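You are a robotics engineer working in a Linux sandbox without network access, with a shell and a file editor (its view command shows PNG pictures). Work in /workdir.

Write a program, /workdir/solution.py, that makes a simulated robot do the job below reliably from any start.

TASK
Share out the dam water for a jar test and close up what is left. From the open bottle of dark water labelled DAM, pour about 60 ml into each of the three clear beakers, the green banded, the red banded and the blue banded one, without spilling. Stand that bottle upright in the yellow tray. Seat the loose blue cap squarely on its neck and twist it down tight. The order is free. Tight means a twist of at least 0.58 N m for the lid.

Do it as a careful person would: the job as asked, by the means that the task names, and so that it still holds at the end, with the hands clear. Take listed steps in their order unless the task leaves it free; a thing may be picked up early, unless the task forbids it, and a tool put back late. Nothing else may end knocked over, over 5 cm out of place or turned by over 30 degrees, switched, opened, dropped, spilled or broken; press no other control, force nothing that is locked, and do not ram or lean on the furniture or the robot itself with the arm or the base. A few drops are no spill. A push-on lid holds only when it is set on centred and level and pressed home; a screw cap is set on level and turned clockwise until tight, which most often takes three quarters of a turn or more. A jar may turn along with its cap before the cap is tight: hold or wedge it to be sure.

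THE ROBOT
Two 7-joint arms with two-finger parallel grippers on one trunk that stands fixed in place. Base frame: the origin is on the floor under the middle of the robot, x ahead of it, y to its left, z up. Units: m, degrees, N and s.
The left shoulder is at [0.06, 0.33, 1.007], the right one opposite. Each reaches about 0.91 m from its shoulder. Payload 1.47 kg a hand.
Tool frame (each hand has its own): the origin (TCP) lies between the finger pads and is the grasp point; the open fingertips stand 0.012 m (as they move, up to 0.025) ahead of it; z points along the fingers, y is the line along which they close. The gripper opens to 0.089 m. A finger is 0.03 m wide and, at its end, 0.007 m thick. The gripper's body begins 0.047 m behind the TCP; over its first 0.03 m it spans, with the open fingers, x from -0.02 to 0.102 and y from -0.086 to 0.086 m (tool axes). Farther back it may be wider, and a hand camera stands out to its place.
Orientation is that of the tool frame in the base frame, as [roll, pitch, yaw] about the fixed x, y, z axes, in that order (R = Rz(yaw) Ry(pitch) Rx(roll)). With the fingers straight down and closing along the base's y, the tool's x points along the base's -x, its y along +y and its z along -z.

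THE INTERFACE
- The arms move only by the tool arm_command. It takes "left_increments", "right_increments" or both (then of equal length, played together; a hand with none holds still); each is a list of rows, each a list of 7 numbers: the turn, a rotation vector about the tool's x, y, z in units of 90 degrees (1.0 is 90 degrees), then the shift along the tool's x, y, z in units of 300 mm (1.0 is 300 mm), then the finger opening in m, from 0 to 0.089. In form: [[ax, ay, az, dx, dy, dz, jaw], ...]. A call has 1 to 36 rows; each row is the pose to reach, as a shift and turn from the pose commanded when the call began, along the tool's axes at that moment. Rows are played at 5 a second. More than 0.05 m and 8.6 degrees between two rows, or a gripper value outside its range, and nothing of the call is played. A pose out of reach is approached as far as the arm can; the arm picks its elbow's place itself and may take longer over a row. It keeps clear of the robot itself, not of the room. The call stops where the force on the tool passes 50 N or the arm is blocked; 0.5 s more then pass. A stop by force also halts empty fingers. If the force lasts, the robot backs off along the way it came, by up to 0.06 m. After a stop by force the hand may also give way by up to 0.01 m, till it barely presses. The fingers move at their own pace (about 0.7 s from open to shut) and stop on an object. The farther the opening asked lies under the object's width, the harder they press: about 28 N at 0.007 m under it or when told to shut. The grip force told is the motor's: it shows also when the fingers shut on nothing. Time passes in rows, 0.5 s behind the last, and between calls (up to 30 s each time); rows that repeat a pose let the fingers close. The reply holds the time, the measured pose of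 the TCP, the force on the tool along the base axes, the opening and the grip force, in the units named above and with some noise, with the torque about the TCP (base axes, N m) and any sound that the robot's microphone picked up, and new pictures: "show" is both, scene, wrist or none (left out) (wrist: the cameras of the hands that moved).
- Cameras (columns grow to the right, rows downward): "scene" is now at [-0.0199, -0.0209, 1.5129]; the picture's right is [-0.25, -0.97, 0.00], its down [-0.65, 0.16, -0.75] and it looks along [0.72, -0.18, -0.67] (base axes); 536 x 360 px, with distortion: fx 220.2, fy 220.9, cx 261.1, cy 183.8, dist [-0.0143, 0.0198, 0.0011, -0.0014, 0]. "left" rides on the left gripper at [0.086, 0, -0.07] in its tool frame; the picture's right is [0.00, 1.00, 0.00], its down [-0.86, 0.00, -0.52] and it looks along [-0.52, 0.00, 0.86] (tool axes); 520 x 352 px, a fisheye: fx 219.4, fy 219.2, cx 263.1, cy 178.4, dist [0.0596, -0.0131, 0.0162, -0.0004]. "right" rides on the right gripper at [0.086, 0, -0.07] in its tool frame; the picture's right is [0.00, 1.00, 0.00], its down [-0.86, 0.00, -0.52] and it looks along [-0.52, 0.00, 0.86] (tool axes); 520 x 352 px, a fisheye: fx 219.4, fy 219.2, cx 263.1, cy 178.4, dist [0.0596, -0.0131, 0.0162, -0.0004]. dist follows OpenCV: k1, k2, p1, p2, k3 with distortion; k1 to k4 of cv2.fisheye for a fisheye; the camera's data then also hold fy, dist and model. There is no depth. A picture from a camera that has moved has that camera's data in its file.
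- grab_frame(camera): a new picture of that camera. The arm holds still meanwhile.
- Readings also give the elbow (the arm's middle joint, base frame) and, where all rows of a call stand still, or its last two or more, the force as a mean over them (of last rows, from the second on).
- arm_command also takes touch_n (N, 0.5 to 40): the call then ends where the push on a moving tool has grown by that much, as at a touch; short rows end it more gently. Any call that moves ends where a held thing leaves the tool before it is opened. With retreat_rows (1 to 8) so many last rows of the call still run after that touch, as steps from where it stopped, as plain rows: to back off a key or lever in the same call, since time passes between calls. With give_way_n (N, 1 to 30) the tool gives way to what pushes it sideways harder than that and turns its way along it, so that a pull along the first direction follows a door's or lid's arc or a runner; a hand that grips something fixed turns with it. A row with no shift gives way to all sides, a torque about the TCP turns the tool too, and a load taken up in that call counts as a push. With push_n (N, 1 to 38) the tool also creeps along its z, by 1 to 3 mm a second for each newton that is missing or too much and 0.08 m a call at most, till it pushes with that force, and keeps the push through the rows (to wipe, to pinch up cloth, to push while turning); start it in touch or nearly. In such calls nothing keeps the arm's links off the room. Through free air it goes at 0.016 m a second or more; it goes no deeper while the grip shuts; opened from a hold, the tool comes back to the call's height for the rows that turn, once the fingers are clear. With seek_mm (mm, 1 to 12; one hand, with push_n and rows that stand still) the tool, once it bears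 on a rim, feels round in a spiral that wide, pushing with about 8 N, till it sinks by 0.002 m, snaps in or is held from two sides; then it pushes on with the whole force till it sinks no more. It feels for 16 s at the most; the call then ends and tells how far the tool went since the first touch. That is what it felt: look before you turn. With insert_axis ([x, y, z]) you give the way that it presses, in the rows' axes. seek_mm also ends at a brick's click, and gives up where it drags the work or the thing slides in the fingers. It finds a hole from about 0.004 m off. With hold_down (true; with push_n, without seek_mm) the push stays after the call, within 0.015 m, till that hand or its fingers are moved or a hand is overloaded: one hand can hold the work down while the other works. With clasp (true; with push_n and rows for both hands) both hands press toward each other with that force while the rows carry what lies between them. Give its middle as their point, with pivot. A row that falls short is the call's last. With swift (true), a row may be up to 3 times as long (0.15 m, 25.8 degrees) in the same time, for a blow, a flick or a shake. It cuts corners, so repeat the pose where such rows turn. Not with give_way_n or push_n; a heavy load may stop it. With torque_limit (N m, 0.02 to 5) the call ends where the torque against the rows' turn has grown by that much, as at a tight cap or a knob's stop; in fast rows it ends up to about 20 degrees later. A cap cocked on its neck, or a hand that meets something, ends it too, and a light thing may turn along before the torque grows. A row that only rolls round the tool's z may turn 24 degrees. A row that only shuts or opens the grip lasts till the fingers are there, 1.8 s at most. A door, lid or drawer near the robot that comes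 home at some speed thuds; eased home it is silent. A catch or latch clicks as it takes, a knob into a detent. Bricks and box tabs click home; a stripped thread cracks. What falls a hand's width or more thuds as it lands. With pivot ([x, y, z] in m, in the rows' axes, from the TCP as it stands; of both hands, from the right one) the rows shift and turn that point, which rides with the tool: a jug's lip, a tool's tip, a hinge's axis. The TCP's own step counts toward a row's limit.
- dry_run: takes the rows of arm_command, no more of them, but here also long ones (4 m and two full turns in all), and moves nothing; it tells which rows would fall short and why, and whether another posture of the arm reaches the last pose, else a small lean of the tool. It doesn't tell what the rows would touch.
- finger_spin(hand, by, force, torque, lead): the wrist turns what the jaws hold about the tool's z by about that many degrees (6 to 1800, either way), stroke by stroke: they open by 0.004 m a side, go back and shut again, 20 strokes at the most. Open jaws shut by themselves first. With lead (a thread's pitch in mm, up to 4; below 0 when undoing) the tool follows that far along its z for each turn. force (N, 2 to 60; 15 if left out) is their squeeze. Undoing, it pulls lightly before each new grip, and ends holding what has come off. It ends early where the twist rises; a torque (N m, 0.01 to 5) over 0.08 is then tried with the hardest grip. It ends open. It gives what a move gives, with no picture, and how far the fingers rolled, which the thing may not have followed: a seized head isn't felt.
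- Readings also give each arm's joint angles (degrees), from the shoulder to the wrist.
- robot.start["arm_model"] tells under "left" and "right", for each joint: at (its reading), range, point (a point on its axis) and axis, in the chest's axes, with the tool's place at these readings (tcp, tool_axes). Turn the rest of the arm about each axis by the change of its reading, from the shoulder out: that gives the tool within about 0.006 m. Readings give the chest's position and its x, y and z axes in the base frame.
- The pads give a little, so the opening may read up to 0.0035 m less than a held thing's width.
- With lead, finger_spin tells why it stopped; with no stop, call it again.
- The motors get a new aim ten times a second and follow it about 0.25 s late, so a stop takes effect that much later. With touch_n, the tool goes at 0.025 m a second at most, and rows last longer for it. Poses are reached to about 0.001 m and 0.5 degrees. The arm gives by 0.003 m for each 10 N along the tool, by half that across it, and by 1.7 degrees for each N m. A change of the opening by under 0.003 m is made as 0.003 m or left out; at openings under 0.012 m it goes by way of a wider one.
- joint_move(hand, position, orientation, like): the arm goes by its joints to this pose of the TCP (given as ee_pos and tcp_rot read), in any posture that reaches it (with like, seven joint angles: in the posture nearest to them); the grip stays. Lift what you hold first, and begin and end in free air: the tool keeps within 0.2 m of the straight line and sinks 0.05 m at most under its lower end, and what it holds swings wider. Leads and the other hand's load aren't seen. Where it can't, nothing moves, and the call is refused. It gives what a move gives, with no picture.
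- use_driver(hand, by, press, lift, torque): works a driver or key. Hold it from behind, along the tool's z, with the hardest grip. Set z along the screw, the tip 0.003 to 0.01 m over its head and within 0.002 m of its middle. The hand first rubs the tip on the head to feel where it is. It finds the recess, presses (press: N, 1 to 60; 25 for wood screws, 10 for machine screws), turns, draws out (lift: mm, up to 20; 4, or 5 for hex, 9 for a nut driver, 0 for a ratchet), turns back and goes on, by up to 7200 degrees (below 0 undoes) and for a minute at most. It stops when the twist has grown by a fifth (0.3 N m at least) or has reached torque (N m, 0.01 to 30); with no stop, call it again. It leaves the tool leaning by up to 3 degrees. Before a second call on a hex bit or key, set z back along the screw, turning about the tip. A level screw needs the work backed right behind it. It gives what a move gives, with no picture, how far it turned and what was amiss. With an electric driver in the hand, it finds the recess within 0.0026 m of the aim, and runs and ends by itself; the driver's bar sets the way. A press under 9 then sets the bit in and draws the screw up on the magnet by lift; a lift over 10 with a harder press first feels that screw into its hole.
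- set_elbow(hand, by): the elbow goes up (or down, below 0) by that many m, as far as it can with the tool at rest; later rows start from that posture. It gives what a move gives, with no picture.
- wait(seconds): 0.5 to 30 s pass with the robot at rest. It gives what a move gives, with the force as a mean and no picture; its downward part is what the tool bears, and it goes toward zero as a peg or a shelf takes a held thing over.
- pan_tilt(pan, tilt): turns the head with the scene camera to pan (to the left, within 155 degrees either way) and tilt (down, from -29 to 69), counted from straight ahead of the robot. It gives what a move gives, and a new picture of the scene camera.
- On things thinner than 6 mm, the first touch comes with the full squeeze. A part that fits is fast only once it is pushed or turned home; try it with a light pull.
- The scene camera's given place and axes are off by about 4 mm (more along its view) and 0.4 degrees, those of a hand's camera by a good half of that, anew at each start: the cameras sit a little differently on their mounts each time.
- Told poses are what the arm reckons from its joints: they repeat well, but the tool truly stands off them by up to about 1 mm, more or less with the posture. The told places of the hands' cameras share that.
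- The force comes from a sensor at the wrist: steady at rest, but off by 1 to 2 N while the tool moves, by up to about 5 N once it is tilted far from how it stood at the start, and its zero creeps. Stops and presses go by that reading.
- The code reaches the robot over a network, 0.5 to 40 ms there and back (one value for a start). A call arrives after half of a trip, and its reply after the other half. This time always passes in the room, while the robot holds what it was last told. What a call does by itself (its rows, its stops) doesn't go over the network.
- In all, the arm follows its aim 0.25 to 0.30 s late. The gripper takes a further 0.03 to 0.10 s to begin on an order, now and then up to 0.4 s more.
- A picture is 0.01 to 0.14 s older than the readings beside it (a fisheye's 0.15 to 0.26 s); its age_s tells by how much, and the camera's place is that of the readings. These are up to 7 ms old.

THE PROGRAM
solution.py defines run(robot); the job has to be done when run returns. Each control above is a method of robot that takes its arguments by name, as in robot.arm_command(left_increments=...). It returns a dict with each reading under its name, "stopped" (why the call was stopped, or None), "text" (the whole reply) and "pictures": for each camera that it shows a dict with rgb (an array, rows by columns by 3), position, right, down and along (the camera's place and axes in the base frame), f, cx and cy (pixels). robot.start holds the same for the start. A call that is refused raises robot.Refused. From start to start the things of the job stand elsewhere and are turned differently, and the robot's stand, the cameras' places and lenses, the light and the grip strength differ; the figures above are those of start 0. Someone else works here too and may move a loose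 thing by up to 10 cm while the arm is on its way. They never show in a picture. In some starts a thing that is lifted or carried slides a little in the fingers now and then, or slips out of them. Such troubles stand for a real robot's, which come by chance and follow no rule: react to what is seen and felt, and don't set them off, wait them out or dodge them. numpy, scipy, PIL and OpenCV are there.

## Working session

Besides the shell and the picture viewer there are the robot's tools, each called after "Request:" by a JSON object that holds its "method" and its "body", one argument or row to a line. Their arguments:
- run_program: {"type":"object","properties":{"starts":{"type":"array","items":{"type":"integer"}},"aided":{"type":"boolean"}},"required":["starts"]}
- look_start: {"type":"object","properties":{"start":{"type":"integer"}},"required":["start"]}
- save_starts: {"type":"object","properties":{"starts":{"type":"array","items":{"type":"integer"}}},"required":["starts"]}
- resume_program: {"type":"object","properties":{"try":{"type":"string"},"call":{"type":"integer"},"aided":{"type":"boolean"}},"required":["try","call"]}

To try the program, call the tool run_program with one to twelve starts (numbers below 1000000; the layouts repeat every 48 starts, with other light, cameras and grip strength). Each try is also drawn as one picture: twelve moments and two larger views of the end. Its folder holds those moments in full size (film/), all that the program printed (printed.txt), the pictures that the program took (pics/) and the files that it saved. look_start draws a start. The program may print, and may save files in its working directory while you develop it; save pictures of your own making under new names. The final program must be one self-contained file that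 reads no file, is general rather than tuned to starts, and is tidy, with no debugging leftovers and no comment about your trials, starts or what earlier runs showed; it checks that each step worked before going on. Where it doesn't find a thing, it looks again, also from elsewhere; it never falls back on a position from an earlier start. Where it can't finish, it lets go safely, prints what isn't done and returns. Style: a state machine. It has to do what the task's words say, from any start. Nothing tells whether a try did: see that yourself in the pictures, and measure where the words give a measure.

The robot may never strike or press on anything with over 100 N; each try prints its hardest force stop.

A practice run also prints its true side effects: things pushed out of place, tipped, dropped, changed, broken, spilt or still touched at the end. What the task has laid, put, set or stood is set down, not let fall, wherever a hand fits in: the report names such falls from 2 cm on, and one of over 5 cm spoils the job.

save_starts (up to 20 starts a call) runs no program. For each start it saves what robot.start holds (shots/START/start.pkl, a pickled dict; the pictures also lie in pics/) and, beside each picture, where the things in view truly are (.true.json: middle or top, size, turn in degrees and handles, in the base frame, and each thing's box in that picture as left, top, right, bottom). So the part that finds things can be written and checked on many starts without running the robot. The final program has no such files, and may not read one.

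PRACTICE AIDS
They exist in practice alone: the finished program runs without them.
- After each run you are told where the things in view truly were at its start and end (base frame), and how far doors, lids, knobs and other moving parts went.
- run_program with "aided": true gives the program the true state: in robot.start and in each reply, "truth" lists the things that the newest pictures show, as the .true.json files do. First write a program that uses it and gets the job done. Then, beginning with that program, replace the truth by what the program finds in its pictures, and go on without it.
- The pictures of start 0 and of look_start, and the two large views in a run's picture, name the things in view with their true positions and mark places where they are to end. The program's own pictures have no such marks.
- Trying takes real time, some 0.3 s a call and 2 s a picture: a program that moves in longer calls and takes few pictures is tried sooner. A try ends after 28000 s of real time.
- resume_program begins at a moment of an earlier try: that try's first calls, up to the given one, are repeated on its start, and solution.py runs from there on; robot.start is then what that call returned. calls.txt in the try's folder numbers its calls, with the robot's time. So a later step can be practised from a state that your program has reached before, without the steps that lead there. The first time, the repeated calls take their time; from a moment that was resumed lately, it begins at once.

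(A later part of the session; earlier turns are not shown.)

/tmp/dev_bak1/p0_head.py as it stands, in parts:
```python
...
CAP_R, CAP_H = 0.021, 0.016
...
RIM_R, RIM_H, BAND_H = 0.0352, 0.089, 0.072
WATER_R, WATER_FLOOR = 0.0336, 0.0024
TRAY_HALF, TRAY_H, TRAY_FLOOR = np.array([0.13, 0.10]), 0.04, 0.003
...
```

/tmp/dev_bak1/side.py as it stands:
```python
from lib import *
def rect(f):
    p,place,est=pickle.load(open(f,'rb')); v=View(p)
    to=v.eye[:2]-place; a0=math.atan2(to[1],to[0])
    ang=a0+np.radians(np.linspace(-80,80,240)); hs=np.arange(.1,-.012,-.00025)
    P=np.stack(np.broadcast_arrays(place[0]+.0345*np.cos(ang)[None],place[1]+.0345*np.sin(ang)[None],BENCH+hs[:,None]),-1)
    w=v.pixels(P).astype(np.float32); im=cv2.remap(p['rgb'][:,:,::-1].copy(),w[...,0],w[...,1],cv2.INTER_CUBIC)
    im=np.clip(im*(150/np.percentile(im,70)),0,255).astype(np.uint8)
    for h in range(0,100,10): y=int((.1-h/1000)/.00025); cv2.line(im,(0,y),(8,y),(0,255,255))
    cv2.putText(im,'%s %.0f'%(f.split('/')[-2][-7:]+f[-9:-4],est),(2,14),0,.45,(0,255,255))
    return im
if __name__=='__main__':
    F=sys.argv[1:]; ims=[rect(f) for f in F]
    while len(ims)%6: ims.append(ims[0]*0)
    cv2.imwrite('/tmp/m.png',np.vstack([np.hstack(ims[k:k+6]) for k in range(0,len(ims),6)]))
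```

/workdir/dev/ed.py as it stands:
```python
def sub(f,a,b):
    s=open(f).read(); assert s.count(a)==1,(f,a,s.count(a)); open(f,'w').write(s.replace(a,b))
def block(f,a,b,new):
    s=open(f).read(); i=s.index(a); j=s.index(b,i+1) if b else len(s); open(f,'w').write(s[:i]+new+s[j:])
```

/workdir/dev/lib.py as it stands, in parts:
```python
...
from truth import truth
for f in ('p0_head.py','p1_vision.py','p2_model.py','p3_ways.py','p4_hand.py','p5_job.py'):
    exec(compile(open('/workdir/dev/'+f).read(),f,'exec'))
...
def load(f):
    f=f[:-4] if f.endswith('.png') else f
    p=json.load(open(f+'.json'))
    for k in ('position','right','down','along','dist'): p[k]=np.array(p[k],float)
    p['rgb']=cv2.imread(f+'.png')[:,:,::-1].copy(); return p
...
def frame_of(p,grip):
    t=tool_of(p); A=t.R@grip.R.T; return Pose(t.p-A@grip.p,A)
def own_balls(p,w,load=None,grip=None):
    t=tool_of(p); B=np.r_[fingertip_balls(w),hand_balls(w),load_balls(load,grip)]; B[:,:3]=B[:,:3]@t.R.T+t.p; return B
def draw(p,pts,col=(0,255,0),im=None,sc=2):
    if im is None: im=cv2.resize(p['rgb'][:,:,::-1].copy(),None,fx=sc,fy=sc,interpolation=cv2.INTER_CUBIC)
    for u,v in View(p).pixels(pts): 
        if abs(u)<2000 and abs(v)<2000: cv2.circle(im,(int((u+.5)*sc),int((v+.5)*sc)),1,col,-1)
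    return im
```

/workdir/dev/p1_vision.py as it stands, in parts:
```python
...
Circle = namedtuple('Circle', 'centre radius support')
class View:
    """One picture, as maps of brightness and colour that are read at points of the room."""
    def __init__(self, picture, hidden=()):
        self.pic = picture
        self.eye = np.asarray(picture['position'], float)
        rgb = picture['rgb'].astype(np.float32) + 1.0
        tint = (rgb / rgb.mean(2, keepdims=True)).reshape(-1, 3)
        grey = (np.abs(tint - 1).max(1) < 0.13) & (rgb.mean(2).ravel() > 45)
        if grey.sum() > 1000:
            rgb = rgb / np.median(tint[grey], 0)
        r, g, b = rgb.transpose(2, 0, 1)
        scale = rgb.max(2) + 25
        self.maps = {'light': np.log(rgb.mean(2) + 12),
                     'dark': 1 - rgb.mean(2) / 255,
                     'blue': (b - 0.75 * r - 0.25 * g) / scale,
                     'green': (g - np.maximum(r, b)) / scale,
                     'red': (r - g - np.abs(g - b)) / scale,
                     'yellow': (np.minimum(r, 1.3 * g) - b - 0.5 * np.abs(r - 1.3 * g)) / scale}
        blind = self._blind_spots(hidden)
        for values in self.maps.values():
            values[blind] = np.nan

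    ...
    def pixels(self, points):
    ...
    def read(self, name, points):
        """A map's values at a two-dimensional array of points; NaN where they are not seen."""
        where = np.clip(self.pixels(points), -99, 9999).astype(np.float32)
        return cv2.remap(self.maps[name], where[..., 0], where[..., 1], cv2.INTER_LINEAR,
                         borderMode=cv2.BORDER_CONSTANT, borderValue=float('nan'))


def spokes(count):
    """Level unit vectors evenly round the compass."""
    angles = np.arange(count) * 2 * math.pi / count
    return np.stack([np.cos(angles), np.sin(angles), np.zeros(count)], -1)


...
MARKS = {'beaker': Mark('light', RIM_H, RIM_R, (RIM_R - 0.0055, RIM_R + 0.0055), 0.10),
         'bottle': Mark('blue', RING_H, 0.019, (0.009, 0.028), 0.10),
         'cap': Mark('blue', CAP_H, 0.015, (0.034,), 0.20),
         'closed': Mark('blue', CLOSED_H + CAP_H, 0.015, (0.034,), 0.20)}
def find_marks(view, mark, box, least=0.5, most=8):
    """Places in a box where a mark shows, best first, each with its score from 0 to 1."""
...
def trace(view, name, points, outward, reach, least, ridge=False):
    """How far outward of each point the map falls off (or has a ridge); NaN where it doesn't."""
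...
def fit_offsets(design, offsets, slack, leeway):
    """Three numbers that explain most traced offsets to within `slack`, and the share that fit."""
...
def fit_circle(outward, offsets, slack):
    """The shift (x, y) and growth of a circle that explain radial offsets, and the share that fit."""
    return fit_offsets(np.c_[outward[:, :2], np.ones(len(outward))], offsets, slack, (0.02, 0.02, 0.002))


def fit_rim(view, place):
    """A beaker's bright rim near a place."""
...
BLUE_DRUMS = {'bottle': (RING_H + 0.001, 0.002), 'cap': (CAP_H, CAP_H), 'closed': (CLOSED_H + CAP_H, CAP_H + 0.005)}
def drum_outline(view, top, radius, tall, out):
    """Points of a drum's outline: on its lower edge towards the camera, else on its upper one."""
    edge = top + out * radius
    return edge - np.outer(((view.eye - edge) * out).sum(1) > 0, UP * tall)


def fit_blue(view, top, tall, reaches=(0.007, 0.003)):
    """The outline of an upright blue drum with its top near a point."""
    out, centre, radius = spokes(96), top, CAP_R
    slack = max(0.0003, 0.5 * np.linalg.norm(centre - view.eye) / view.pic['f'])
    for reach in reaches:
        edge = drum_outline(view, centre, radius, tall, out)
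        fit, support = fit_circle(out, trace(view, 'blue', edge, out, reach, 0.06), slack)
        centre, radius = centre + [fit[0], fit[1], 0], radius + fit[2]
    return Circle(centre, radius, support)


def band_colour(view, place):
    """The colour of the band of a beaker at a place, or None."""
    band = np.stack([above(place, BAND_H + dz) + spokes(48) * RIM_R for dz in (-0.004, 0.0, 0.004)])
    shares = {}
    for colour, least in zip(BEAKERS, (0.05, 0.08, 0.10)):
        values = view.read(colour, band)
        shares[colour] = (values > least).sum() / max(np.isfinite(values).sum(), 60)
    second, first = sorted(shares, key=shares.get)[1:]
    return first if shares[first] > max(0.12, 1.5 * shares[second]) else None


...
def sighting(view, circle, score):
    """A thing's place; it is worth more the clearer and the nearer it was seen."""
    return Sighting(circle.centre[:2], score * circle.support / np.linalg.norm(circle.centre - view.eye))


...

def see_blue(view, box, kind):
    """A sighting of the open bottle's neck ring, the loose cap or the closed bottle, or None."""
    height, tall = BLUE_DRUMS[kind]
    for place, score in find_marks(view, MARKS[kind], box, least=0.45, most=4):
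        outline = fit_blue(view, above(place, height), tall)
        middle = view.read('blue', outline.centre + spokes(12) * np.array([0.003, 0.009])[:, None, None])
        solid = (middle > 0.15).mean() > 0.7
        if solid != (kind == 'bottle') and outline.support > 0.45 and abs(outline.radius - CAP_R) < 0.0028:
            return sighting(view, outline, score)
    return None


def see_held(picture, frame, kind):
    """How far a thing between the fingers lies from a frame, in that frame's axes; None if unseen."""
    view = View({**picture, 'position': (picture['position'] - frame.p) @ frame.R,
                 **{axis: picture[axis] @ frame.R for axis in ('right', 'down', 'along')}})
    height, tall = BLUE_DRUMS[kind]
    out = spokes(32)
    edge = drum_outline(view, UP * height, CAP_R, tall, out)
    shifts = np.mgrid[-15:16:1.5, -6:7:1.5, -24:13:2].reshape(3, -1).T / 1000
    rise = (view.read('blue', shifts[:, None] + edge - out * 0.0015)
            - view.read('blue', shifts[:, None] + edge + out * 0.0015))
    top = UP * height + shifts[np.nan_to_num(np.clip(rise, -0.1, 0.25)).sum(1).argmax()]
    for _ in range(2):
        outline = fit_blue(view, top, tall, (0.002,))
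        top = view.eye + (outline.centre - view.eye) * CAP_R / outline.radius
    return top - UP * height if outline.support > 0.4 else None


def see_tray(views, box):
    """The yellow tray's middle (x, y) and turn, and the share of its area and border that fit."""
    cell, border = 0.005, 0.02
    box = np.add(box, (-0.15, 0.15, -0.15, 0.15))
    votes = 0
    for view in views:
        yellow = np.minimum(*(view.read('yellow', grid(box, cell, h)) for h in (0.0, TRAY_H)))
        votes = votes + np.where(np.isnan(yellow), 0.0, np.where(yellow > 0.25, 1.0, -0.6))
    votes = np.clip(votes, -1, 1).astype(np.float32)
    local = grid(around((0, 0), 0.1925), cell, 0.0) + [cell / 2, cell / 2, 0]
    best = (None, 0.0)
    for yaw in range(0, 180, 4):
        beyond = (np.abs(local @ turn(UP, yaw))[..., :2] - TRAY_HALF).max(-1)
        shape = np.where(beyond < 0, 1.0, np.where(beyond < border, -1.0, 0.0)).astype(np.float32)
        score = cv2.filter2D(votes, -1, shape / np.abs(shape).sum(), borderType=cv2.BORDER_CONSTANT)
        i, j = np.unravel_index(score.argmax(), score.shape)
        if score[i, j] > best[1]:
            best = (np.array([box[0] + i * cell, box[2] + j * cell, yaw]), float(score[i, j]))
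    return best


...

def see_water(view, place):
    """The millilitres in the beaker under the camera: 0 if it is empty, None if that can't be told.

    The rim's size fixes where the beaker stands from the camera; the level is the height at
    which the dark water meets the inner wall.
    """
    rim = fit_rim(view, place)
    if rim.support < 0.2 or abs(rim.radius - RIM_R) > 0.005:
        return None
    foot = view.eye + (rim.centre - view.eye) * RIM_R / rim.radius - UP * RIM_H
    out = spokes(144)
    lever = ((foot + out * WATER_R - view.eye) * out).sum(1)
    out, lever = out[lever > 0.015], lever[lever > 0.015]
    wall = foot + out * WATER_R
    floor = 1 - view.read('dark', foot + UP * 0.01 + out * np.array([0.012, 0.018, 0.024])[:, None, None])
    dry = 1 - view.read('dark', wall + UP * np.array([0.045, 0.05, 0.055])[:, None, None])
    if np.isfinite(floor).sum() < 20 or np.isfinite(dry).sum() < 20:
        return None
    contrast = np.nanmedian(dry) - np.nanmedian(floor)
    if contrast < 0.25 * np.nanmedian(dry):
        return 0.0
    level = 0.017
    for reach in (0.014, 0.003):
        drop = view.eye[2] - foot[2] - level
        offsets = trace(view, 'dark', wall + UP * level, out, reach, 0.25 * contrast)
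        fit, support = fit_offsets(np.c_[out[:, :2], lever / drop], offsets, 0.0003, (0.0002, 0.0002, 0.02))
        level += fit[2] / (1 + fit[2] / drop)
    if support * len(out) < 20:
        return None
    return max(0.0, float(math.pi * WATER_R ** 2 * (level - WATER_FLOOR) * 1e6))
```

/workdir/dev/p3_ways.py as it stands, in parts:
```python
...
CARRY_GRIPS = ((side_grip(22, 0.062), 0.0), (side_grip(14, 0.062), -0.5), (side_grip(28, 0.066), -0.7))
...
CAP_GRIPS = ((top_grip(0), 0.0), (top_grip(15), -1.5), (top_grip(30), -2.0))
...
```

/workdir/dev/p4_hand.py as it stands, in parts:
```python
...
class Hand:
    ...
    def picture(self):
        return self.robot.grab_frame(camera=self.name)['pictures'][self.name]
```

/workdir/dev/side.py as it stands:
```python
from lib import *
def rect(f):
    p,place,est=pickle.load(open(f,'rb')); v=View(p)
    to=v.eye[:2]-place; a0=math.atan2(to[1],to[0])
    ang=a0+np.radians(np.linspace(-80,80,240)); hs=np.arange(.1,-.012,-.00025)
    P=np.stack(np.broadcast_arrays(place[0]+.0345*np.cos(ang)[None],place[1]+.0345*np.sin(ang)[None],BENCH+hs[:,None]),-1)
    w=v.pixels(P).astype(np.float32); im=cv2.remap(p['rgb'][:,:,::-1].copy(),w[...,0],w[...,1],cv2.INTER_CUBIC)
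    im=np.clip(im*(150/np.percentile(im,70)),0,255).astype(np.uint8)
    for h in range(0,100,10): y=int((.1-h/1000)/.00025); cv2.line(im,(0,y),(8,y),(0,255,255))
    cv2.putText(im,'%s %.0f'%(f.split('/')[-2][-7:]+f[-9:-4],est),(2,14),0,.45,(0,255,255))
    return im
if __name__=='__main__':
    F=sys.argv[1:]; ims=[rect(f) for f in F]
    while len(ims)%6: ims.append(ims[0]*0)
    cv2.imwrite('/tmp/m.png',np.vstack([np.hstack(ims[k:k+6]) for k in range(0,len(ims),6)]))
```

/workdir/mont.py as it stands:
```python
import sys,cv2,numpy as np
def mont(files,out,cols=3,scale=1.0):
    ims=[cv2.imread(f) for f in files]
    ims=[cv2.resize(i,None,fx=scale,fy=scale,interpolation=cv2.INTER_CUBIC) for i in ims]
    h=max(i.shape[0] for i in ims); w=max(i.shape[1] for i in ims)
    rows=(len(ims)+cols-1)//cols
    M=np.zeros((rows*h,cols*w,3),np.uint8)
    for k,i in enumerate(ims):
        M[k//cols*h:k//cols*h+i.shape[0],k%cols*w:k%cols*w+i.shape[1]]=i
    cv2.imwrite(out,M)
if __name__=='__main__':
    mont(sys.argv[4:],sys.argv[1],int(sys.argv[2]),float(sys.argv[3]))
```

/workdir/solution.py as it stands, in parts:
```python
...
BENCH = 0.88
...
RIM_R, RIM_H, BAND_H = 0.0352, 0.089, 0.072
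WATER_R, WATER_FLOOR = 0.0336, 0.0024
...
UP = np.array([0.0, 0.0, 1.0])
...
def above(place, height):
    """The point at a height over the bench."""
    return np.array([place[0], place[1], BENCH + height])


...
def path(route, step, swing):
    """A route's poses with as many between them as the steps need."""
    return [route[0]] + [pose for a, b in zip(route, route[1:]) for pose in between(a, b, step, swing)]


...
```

View /tmp/m.png

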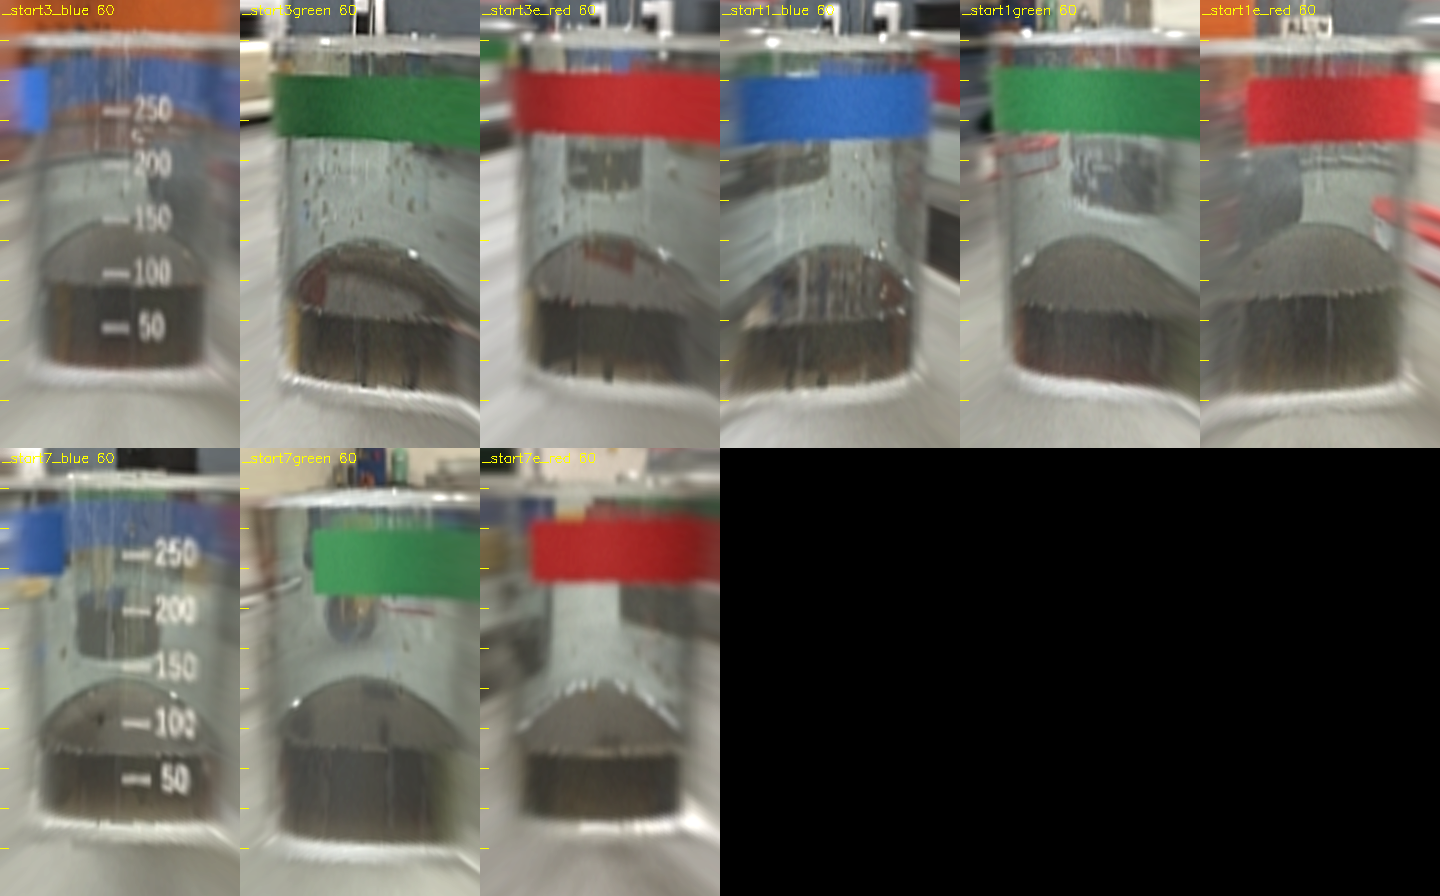

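```bash
cd /workdir/dev && cat > side2.py <<'PY'
from lib import *
def level(f,ret=False):
    p,place,est=pickle.load(open(f,'rb')); v=View(p)
    to=v.eye[:2]-place; a0=math.atan2(to[1],to[0])
    ang=a0+np.radians(np.linspace(-22,22,60)); hs=np.arange(.1,-.012,-.00025)
    P=np.stack(np.broadcast_arrays(place[0]+.0345*np.cos(ang)[None],place[1]+.0345*np.sin(ang)[None],BENCH+hs[:,None]),-1)
    L=1-v.read('dark',P); prof=np.median(L,1); d=gaussian_filter1d(prof,2,order=1); rid=-gaussian_filter1d(prof,5,order=2)
    def pick(sig,lo,hi):
        m=np.flatnonzero((hs>lo)&(hs<hi)); return hs[m[np.nanargmax(sig[m])]]
    rim=pick(rid,.082,.096); foot=pick(d,-.006,.011)
    sat=np.median(L,1); wl=pick(-d,foot+.010,foot+.030)
    ml=(wl-foot)/(rim-foot)*85.5*3.546
    return ml,est,rim,foot,wl
if __name__=='__main__':
    for f in sys.argv[1:]:
        r=level(f); print(f[-28:],'ml %.1f est %.1f'%r[:2],np.round(np.array(r[2:])*1000,1))
PY
python3 side2.py ../runs/011_start3/side_*.pkl ../runs/015_start{3,1,7}/side_*.pkl; python3 side.py ../runs/011_start3/side_*.pkl ../runs/015_start3/side_*.pkl
```

```text
uns/011_start3/side_blue.pkl ml 83.6 est 58.4 [90.   7.5 30.2]
ns/011_start3/side_green.pkl ml 71.6 est 64.9 [89.8  4.  24.2]
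runs/011_start3/side_red.pkl ml 88.4 est 67.3 [88.8 -4.8 22.5]
uns/015_start3/side_blue.pkl ml 82.7 est 60.0 [90.2  7.7 30.2]
ns/015_start3/side_green.pkl ml 59.4 est 60.0 [89.2  3.7 20.5]
runs/015_start3/side_red.pkl ml 66.8 est 60.0 [89.5  5.5 24. ]
uns/015_start1/side_blue.pkl ml 56.0 est 60.0 [89.   3.7 19.5]
ns/015_start1/side_green.pkl ml 61.2 est 60.0 [90.8  5.2 22.5]
runs/015_start1/side_red.pkl ml 84.9 est 60.0 [88.   2.2 26.2]
uns/015_start7/side_blue.pkl ml 58.9 est 60.0 [92.8  6.5 23.2]
ns/015_start7/side_green.pkl ml 81.5 est 60.0 [87.5  1.  24.2]
runs/015_start7/side_red.pkl ml 59.7 est 60.0 [89.2  6.7 23. ]
```

View /tmp/m.png

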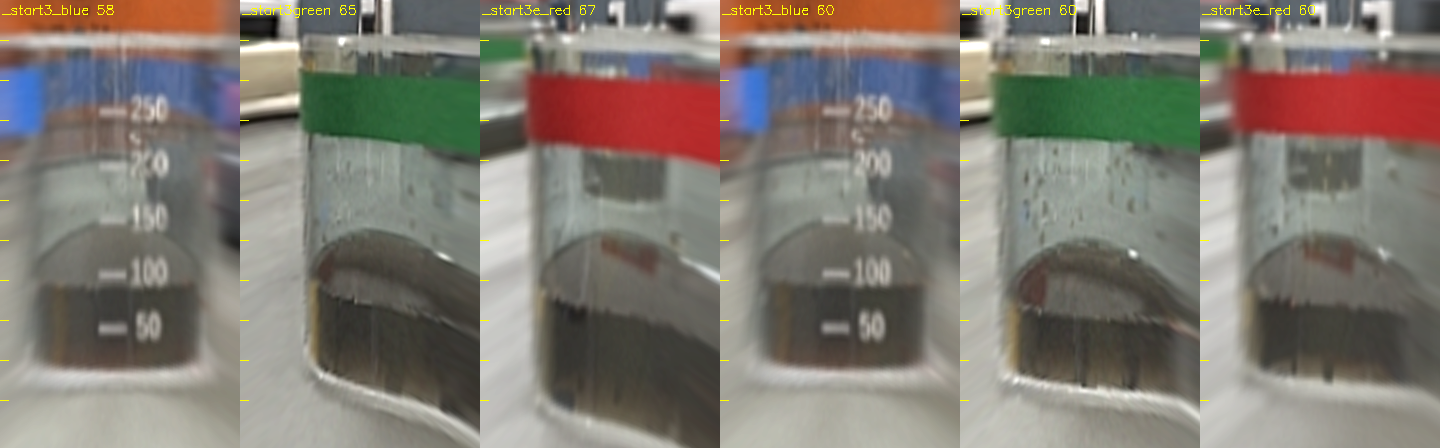

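```bash
cd /workdir/dev && cat > t_g.py <<'PY'
from lib import *
ims=[]
for f in sys.argv[1:]:
    p,place,seen,B=pickle.load(open(f,'rb')); v=View(p,B); rim=fit_rim(v,place)
    foot=v.eye+(rim.centre-v.eye)*RIM_R/rim.radius-UP*RIM_H
    lev=(seen or 0)/3546+WATER_FLOOR
    im=draw(p,foot+UP*RIM_H+spokes(24)*RIM_R,sc=3); im=draw(p,foot+UP*lev+spokes(24)*WATER_R,(0,255,255),im,3)
    u,w=(v.pixels(foot+UP*.05)*3).astype(int); im=cv2.copyMakeBorder(im,300,300,300,300,0)[w+300-250:w+300+250,u+300-250:u+300+250].copy()
    cv2.putText(im,'%s %.0f r%.1f'%(f[-19:-4],seen or 0,rim.radius*1000),(2,14),0,.5,(0,255,255)); ims.append(im)
while len(ims)%3: ims.append(ims[0]*0)
cv2.imwrite('/tmp/m.png',np.vstack([np.hstack(ims[k:k+3]) for k in range(0,len(ims),3)]))
PY
python3 t_g.py ../runs/015_start3/gauge_0{0,2,4}.pkl ../runs/015_start1/gauge_0{0,3,4}.pkl
```

```text
(no output)
```

View /tmp/m.png

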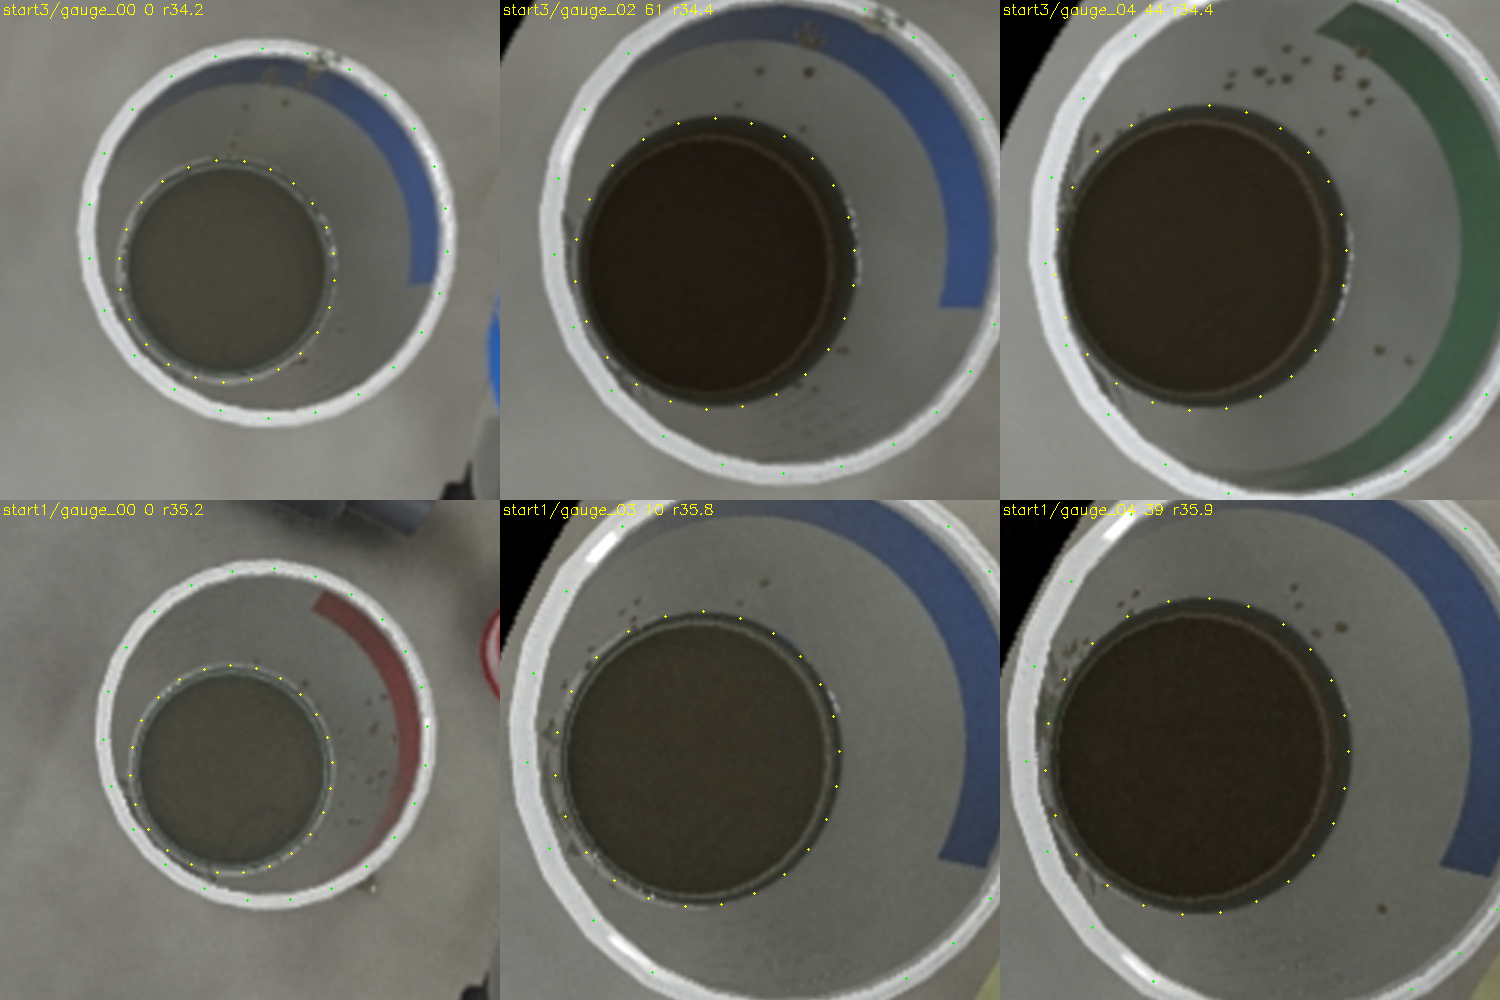

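```bash
cd /workdir/dev && cat > t_g2.py <<'PY'
from lib import *
def free(f,RR=RIM_R):
    p,place,seen,B=pickle.load(open(f,'rb')); v=View(p,B); rim=fit_rim(v,place)
    foot=v.eye+(rim.centre-v.eye)*RR/rim.radius-UP*RIM_H
    out=spokes(144); lev=(seen or 0)/3546+WATER_FLOOR; R=WATER_R; c=foot.copy()
    floor=np.nanmedian(1-v.read('dark',foot+UP*.01+out*np.array([.006,.012,.018])[:,None,None]))
    dry=np.nanmedian(1-v.read('dark',foot+out*R+UP*np.array([.045,.05,.055])[:,None,None]))
    for reach in (.003,.002):
        off=trace(v,'dark',c+UP*lev+out*R,out,reach,.2*(dry-floor)); fit,sup=fit_circle(out,off,.0003); c[:2]+=fit[:2]; R+=fit[2]
    d=v.eye-(foot+UP*lev); s=np.linalg.norm(d[:2]); u=d[:2]/s
    e=(c-foot)[:2]; k=s/(s-e@u)   # scale that puts the centre on the axis
    drop=d[2]*k
    print(f[-20:-4],'seen %5.1f'%(seen or 0),'eye %.0f %.0f'%(1000*s,1000*(v.eye-foot)[2]),'rim %.2f %.2f'%(rim.radius*1e3,rim.support),'R %.2f sup %.2f'%(R*1e3,sup),'along %.2f across %.2f'%(1e3*e@u,1e3*np.cross(u,e)),
       '| parallax lev %.1f R %.2f'%(1e3*(d[2]-drop+lev),R*k*1e3),'| scale lev %.1f'%(1e3*(d[2]*(1-WATER_R/R)+lev)),'dark %.2f'%(floor/dry))
for f in sys.argv[1:]: free(f)
PY
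python3 t_g2.py ../runs/015_start{3,1,7}/gauge_*.pkl 2>&1 | grep -v Warn
```

```text
  print(f[-20:-4],'seen %5.1f'%(seen or 0),'eye %.0f %.0f'%(1000*s,1000*(v.eye-foot)[2]),'rim %.2f %.2f'%(rim.radius*1e3,rim.support),'R %.2f sup %.2f'%(R*1e3,sup),'along %.2f across %.2f'%(1e3*e@u,1e3*np.cross(u,e)),
_start3/gauge_00 seen   0.0 eye 31 219 rim 34.24 0.85 R 32.55 sup 0.51 along -0.94 across -0.34 | parallax lev 8.8 R 31.59 | scale lev -4.6 dark 0.69
_start3/gauge_01 seen  39.2 eye 34 192 rim 34.29 0.81 R 33.55 sup 0.79 along -1.22 across -0.38 | parallax lev 19.7 R 32.38 | scale lev 13.2 dark 0.34
_start3/gauge_02 seen  60.6 eye 33 187 rim 34.37 0.83 R 33.52 sup 0.81 along -1.00 across -0.31 | parallax lev 24.4 R 32.54 | scale lev 19.1 dark 0.29
_start3/gauge_03 seen  22.5 eye 34 183 rim 34.28 0.76 R 33.50 sup 0.72 along -1.17 across -0.26 | parallax lev 14.6 R 32.38 | scale lev 8.3 dark 0.44
_start3/gauge_04 seen  43.6 eye 35 178 rim 34.42 0.71 R 33.54 sup 0.74 along -1.03 across -0.24 | parallax lev 19.3 R 32.59 | scale lev 14.4 dark 0.35
_start3/gauge_05 seen  23.8 eye 36 176 rim 34.41 0.71 R 33.52 sup 0.88 along -1.23 across -0.26 | parallax lev 14.7 R 32.40 | scale lev 8.7 dark 0.42
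_start3/gauge_06 seen  50.4 eye 36 176 rim 34.36 0.69 R 33.51 sup 0.90 along -1.11 across -0.23 | parallax lev 21.4 R 32.51 | scale lev 16.2 dark 0.31
_start1/gauge_00 seen   0.0 eye 31 235 rim 35.23 1.00 R 31.98 sup 0.60 along -0.44 across 0.09 | parallax lev 5.6 R 31.54 | scale lev -9.4 dark 0.68
_start1/gauge_01 seen  32.5 eye 32 208 rim 35.34 1.00 R 33.57 sup 0.86 along -1.24 across 0.06 | parallax lev 19.0 R 32.31 | scale lev 11.4 dark 0.36
_start1/gauge_02 seen  66.7 eye 33 204 rim 35.45 1.00 R 33.56 sup 0.80 along -1.09 across 0.10 | parallax lev 27.1 R 32.47 | scale lev 21.0 dark 0.27
_start1/gauge_03 seen  10.0 eye 31 176 rim 35.83 0.71 R 33.51 sup 0.94 along -1.02 across -0.05 | parallax lev 10.6 R 32.45 | scale lev 4.8 dark 0.48
_start1/gauge_04 seen  39.0 eye 33 172 rim 35.90 0.66 R 33.52 sup 0.92 along -0.91 across -0.04 | parallax lev 17.6 R 32.63 | scale lev 13.0 dark 0.34
_start1/gauge_05 seen  18.4 eye 33 172 rim 35.82 0.64 R 33.53 sup 0.78 along -0.85 across 0.11 | parallax lev 11.7 R 32.70 | scale lev 7.2 dark 0.44
_start1/gauge_06 seen  44.3 eye 33 172 rim 35.87 0.66 R 33.55 sup 0.80 along -0.78 across 0.10 | parallax lev 18.5 R 32.77 | scale lev 14.6 dark 0.33
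_start7/gauge_00 seen   0.0 eye 37 205 rim 35.03 1.00 R 31.24 sup 0.67 along 0.86 across -0.21 | parallax lev -2.5 R 32.00 | scale lev -12.9 dark 0.62
_start7/gauge_01 seen  36.2 eye 37 182 rim 35.14 0.78 R 33.50 sup 0.76 along -1.67 across -0.24 | parallax lev 19.9 R 32.05 | scale lev 12.1 dark 0.34
_start7/gauge_02 seen  67.4 eye 38 178 rim 35.23 0.75 R 33.47 sup 0.61 along -1.53 across -0.14 | parallax lev 27.5 R 32.17 | scale lev 20.8 dark 0.25
_start7/gauge_03 seen  19.1 eye 35 180 rim 35.00 0.77 R 33.49 sup 0.72 along -1.26 across -0.42 | parallax lev 13.7 R 32.34 | scale lev 7.2 dark 0.43
_start7/gauge_04 seen  42.1 eye 36 177 rim 35.06 0.71 R 33.51 sup 0.77 along -1.20 across -0.43 | parallax lev 19.5 R 32.44 | scale lev 13.9 dark 0.32
_start7/gauge_05 seen  18.7 eye 37 174 rim 35.16 0.73 R 33.47 sup 0.74 along -1.17 across -0.43 | parallax lev 12.7 R 32.45 | scale lev 7.0 dark 0.43
_start7/gauge_06 seen  44.1 eye 38 175 rim 35.10 0.72 R 33.51 sup 0.75 along -1.13 across -0.44 | parallax lev 19.5 R 32.54 | scale lev 14.4 dark 0.32
```

```bash
cd /workdir && python3 - <<'PY'
import cv2,numpy as np
def crop(f,t):
    im=cv2.imread(f'runs/{f}.png'); im=cv2.resize(im[130:290,183:343],None,fx=2,fy=2,interpolation=cv2.INTER_CUBIC); cv2.putText(im,t+f[-10:],(2,14),0,.5,(0,255,255)); return im
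A=[crop('015_start1/pics/%d_right'%k,'s1') for k in (127,142,146,150,153)]
B=[crop('015_start7/pics/%d_right'%k,'s7') for k in (121,136,138,143,147)]
C=[cv2.resize(cv2.imread(f'runs/{f}.png'),(533,360)) for f in ('015_start3/pics/211_left','015_start1/pics/210_right','015_start1/pics/217_left')]
cv2.imwrite('/tmp/m.png',np.vstack([np.hstack(A)[:,:1599],np.hstack(B)[:,:1599],np.hstack(C)]))
PY
```

```text
(no output)
```

View /tmp/m.png

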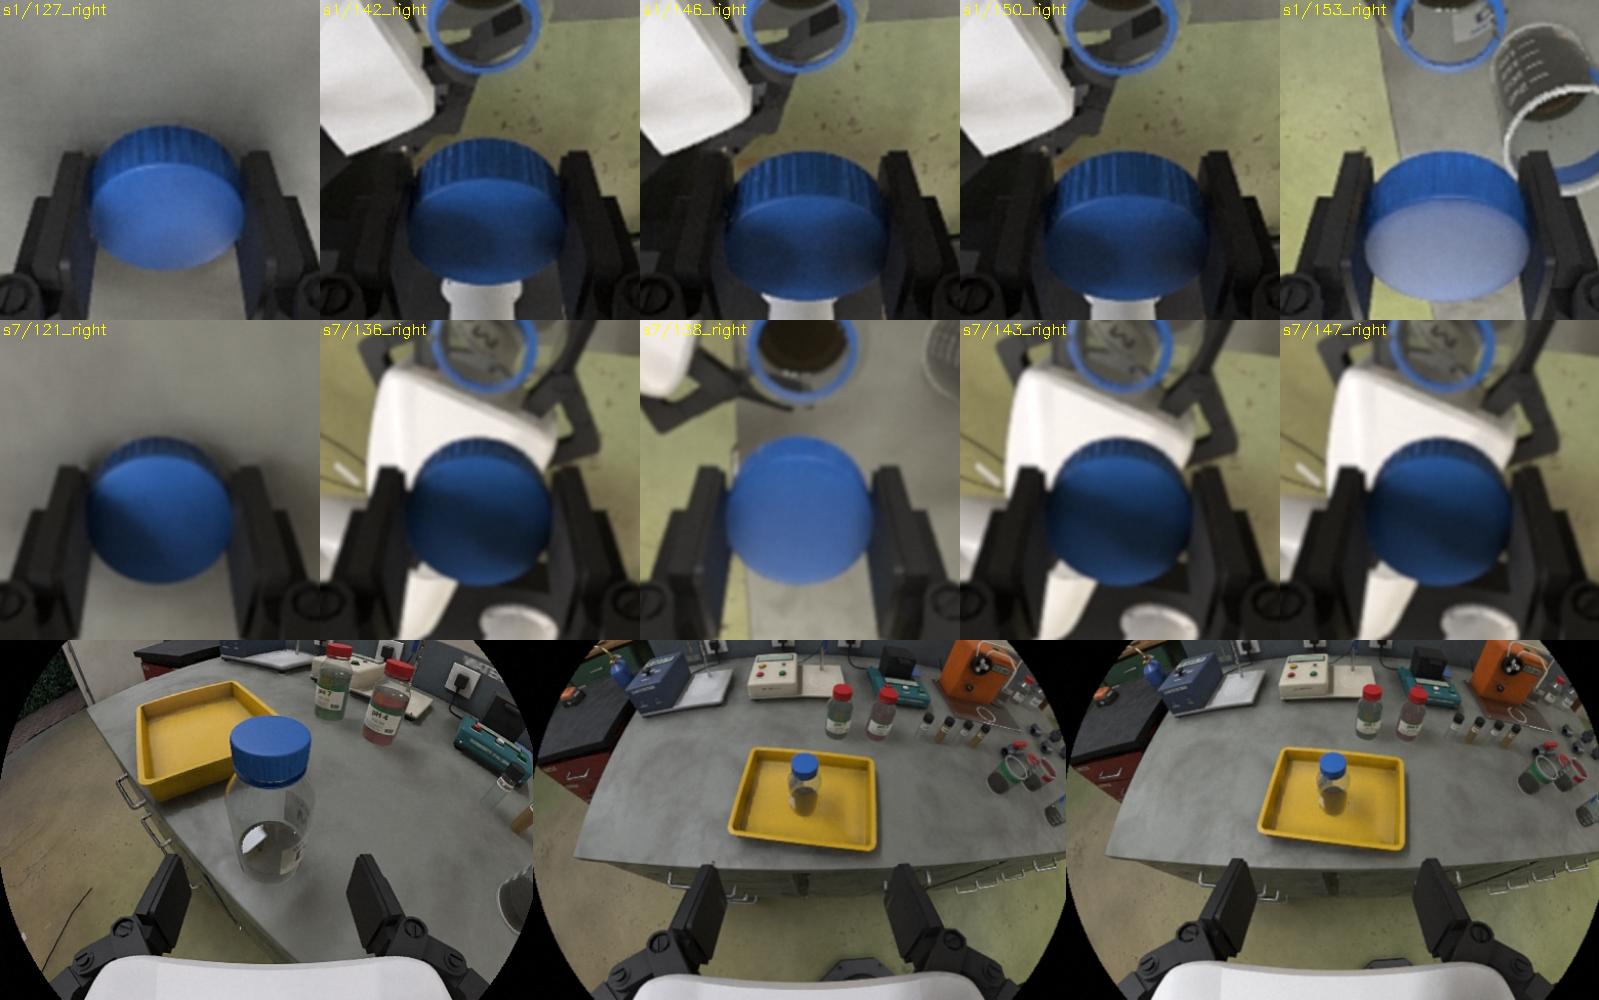

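```bash
cd /workdir/dev && cat > /tmp/t3.py <<'PY'
import os; os.chdir('/workdir/dev')
import sys; sys.path.insert(0,'.')
from lib import *
for f,T in (('015_start3/pics/211_left',(.653,.16)),('015_start3/pics/208_left',(.653,.16)),('015_start1/pics/210_right',(.685,.285)),('015_start1/pics/207_right',(.685,.285)),('015_start3/pics/204_left',(.653,.16)),('015_start3/pics/175_left',(.653,.16)),('015_start3/pics/177_left',(.653,.16))):
    p=load('/workdir/runs/'+f); v=View(p,own_balls(p,.089))
    for place,score in find_marks(v,MARKS['closed'],(.55,.9,-.8,.8),.3,3):
        h,t=BLUE_DRUMS['closed']; o=fit_blue(v,above(place,h),t)
        print(f[-18:],(1000*(place-T)).round(),round(score,2),(1000*(o.centre[:2]-T)).round(1),round(o.radius*1000,1),round(o.support,2))
PY
python3 /tmp/t3.py; sed -n 14,24p ../runs/015_start3/calls.txt; cd ..; python3 mont.py /tmp/m.png 3 1 runs/015_start3/pics/{017_right,030_right,041_right}.png
```

```text
art3/pics/211_left [-7.  0.] 1.0 [3.5 7.6] 19.0 0.24
art3/pics/211_left [125. -94.] 0.77 [127.7 -96.1] 20.6 0.1
art3/pics/211_left [155. -92.] 0.6 [165.4 -94.5] 16.4 0.17
art3/pics/208_left [-5.  0.] 1.0 [4.7 6.6] 21.1 0.57
art3/pics/208_left [-49. 172.] 0.63 [-49.4 177.3] 14.4 0.25
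art3/pics/208_left [-55.  22.] 0.56 [-45.9  24.9] 18.1 0.22
rt1/pics/210_right [-15.  -7.] 1.0 [ 0.3 -1.7] 19.2 0.19
rt1/pics/210_right [  37. -569.] 0.68 [  31.9 -569.7] 22.5 0.36
rt1/pics/210_right [-45.   1.] 0.66 [-35.5  -2.8] 23.2 0.16
rt1/pics/207_right [-11.  -5.] 1.0 [-10.6  -7.3] 24.8 0.42
rt1/pics/207_right [ 215. -255.] 0.7 [ 224.7 -257.4] 23.9 0.43
rt1/pics/207_right [ 189. -219.] 0.65 [ 192.7 -228.5] 23.4 0.14
art3/pics/204_left [-7.  6.] 1.0 [5.6 3.3] 20.4 0.7
art3/pics/204_left [ 105. -380.] 1.0 [  99.6 -370.8] 24.5 0.55
art3/pics/204_left [  85. -324.] 0.97 [  85.8 -322.9] 15.3 0.29
art3/pics/175_left [-1.  0.] 1.0 [3.3 5. ] 21.2 0.79
art3/pics/175_left [ 125. -336.] 0.9 [ 130.3 -334.4] 20.4 0.43
art3/pics/175_left [ 119. -282.] 0.89 [ 122.9 -292.2] 16.8 0.14
art3/pics/177_left [ 1. -4.] 1.0 [4.4 0.7] 21.0 0.92
art3/pics/177_left [ -7. 122.] 0.65 [ -9.  128.9] 21.9 0.07
art3/pics/177_left [-39. -66.] 0.61 [-50.6 -61.6] 24.3 0.3
14 21.7 s grab_frame
15 23.6 s arm_command
16 25.2 s arm_command
17 27.9 s arm_command
18 29.0 s arm_command
19 32.2 s joint_move
20 34.1 s arm_command
21 34.9 s joint_move
22 36.6 s joint_move
23 39.0 s joint_move
24 39.0 s grab_frame
```

```bash
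cd /workdir/dev && python3 - <<'PY'
from ed import *
f='p1_vision.py'
sub(f,"""                     'green': (g""","""                     'blue edge': (b - 0.75 * r - 0.25 * g) / 255,
                     'green': (g""")
block(f,"def fit_blue(","def band_colour(",'''def match_drum(view, top, tall, shifts):
    """Of a blue drum's top shifted in many ways, the one whose outline shows best, and how well (0 to 1)."""
    out = spokes(32)
    edge = shifts[:, None] + drum_outline(view, top, CAP_R, tall, out)
    across = out * max(0.0015, np.linalg.norm(top - view.eye) / view.pic['f'])
    rise = np.clip((view.read('blue', edge - across) - view.read('blue', edge + across)) / 0.2, -0.4, 1)
    scores = np.nansum(rise, 1) / np.maximum(np.isfinite(rise).sum(1), 24)
    return top + shifts[scores.argmax()], float(scores.max())


def fit_blue(view, top, tall):
    """The outline of an upright blue drum with its top near a point."""
    out, centre, radius = spokes(96), top, CAP_R
    pixel = np.linalg.norm(centre - view.eye) / view.pic['f']
    for reach in (0.002 + pixel, 0.001 + pixel):
        edge = drum_outline(view, centre, radius, tall, out)
        fit, support = fit_circle(out, trace(view, 'blue edge', edge, out, reach, 0.02), max(0.0003, pixel / 2))
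        centre, radius = centre + [fit[0], fit[1], 0], radius + fit[2]
    return Circle(centre, radius, support)


''')
block(f,"def see_blue(","def see_tray(",'''def see_blue(view, box, kind):
    """A sighting of the open bottle's neck ring, the loose cap or the closed bottle, or None."""
    height, tall = BLUE_DRUMS[kind]
    shifts, found = np.mgrid[-18:19:1.5, -18:19:1.5, 0:1].reshape(3, -1).T / 1000, []
    for place, _ in find_marks(view, MARKS[kind], box, least=0.45, most=5):
        top, score = match_drum(view, above(place, height), tall, shifts)
        outline = fit_blue(view, top, tall)
        middle = view.read('blue', outline.centre + spokes(12) * np.array([0.003, 0.009])[:, None, None])
        solid = (middle > 0.12).mean() > 0.7
        DEBUG.append((kind, outline.centre[:2], score, outline.support, outline.radius, solid))
        if solid != (kind == 'bottle') and outline.support > 0.45 and abs(outline.radius - CAP_R) < 0.0028:
            found.append((score * outline.support, sighting(view, outline, score)))
    return max(found, key=lambda each: each[0])[1] if found else None


DEBUG = []


def see_held(picture, frame, kind):
    """How far a thing between the fingers lies from a frame, in that frame's axes; None if unseen."""
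    view = View({**picture, 'position': (picture['position'] - frame.p) @ frame.R,
                 **{axis: picture[axis] @ frame.R for axis in ('right', 'down', 'along')}})
    height, tall = BLUE_DRUMS[kind]
    top = match_drum(view, UP * height, tall, np.mgrid[-15:16:1.5, -6:7:1.5, -20:21:2].reshape(3, -1).T / 1000)[0]
    for _ in range(2):
        outline = fit_blue(view, top, tall)
        top = view.eye + (outline.centre - view.eye) * CAP_R / outline.radius
    return top - UP * height if outline.support > 0.35 else None


''')
sub('p0_head.py',"WATER_R, WATER_FLOOR = 0.0336, 0.0024","WATER_R, WATER_FLOOR = 0.0325, 0.002")
block(f,"def see_water(",None,'''def see_water(view, place):
    """The millilitres in the beaker under the camera, or None if that can't be told.

    The rim's size fixes where the beaker stands from the camera; the level is the height at
    which the dark water meets the wall.  A thin layer has no clear edge and goes by its shade.
    """
    rim = fit_rim(view, place)
    if rim.support < 0.3 or abs(rim.radius - RIM_R) > 0.004:
        return None
    foot = view.eye + (rim.centre - view.eye) * RIM_R / rim.radius - UP * RIM_H
    out = spokes(144)
    wall = foot + out * WATER_R
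    lever = ((wall - view.eye) * out).sum(1)
    floor = 1 - view.read('dark', foot + UP * 0.01 + out * np.array([0.006, 0.012, 0.018])[:, None, None])
    dry = 1 - view.read('dark', wall[lever > 0.03] + UP * np.array([0.045, 0.05, 0.055])[:, None, None])
    if np.isfinite(floor).sum() < 100 or np.isfinite(dry).sum() < 50:
        return None
    floor, dry = np.nanmedian(floor), np.nanmedian(dry)
    if floor > 0.56 * dry:
        return float(100 * max(1 - floor / dry, 0) ** 2)
    level = 0.019
    for reach in (0.010, 0.002):
        drop = view.eye[2] - foot[2] - level
        offsets = trace(view, 'dark', wall + UP * level, out, reach, 0.25 * (dry - floor))
        fit, support = fit_offsets(np.c_[out[:, :2], lever / drop], offsets, 0.0003, (0.00005, 0.00005, 0.02))
        level += fit[2] / (1 + fit[2] / drop)
    return float(math.pi * WATER_R ** 2 * (level - WATER_FLOOR) * 1e6) if support > 0.35 else None
''')
PY
cat > /tmp/t4.py <<'PY'
import os; os.chdir('/workdir/dev')
import sys; sys.path.insert(0,'.')
from lib import *
for s in (3,1,7):
    o=[]
    for f in sorted(glob.glob(f'/workdir/runs/015_start{s}/gauge_*.pkl')):
        p,place,seen,B=pickle.load(open(f,'rb')); r=see_water(View(p,B),place); o.append(r and round(r,1))
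    print(s,o)
for run,names,grip,kind in (('015_start1','127_right 142_right 146_right 150_right 153_right',CAP_GRIPS[0][0],'cap'),('015_start7','121_right 136_right 138_right 143_right 147_right 151_right 156_right',CAP_GRIPS[2][0],'cap'),('015_start3','147_left 162_left 164_left',CAP_GRIPS[0][0],'cap'),('015_start1','017_right 020_right 026_right 035_right 050_right 057_right 063_right 102_right',CARRY_GRIPS[0][0],'bottle'),('015_start1','193_right 195_right 197_right 198_right 201_right',CARRY_GRIPS[0][0],'closed')):
    o=[]
    for n in names.split():
        p=load(f'/workdir/runs/{run}/pics/{n}'); r=see_held(p,frame_of(p,grip),kind); o.append(None if r is None else (r*1000).round(1).tolist())
    print(run,kind,o)
PY
python3 /tmp/t4.py
```

```text
3 [8.2, 56.8, 75.0, 40.2, 58.8, 40.8, 64.4]
1 [9.6, 52.9, 82.8, 27.9, 53.5, 34.7, 58.4]
7 [13.4, 54.1, 81.0, 37.0, 57.5, 34.8, 58.3]
015_start1 cap [[-2.5, -1.4, -1.2], [-2.7, -1.4, 4.1], [-2.7, -1.4, 9.6], [-2.8, -1.4, 9.6], [-2.3, -1.4, 10.1]]
015_start7 cap [[1.8, 0.3, -1.9], [0.8, 1.0, -3.2], [2.3, 0.6, -0.2], [0.8, 1.1, -3.2], [0.8, 1.0, -3.2], [0.8, 1.1, -3.1], [0.8, 1.0, -3.2]]
015_start3 cap [[1.8, 0.8, -6.2], [1.8, 0.8, -6.2], [1.0, 0.8, -6.8]]
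015_start1 bottle [[2.2, -1.5, -1.5], [2.1, -1.5, -1.4], [2.2, -1.5, -1.5], [2.2, -1.5, -1.5], [2.3, -1.5, -1.5], [-0.9, -1.2, -2.2], [-0.9, -1.3, -2.1], [-0.8, -1.3, -2.1]]
015_start1 closed [[1.0, -1.0, -0.8], [1.3, -1.0, -1.0], [1.3, -1.0, -1.0], [1.3, -1.0, -1.0], [1.3, -1.0, -1.0]]
```

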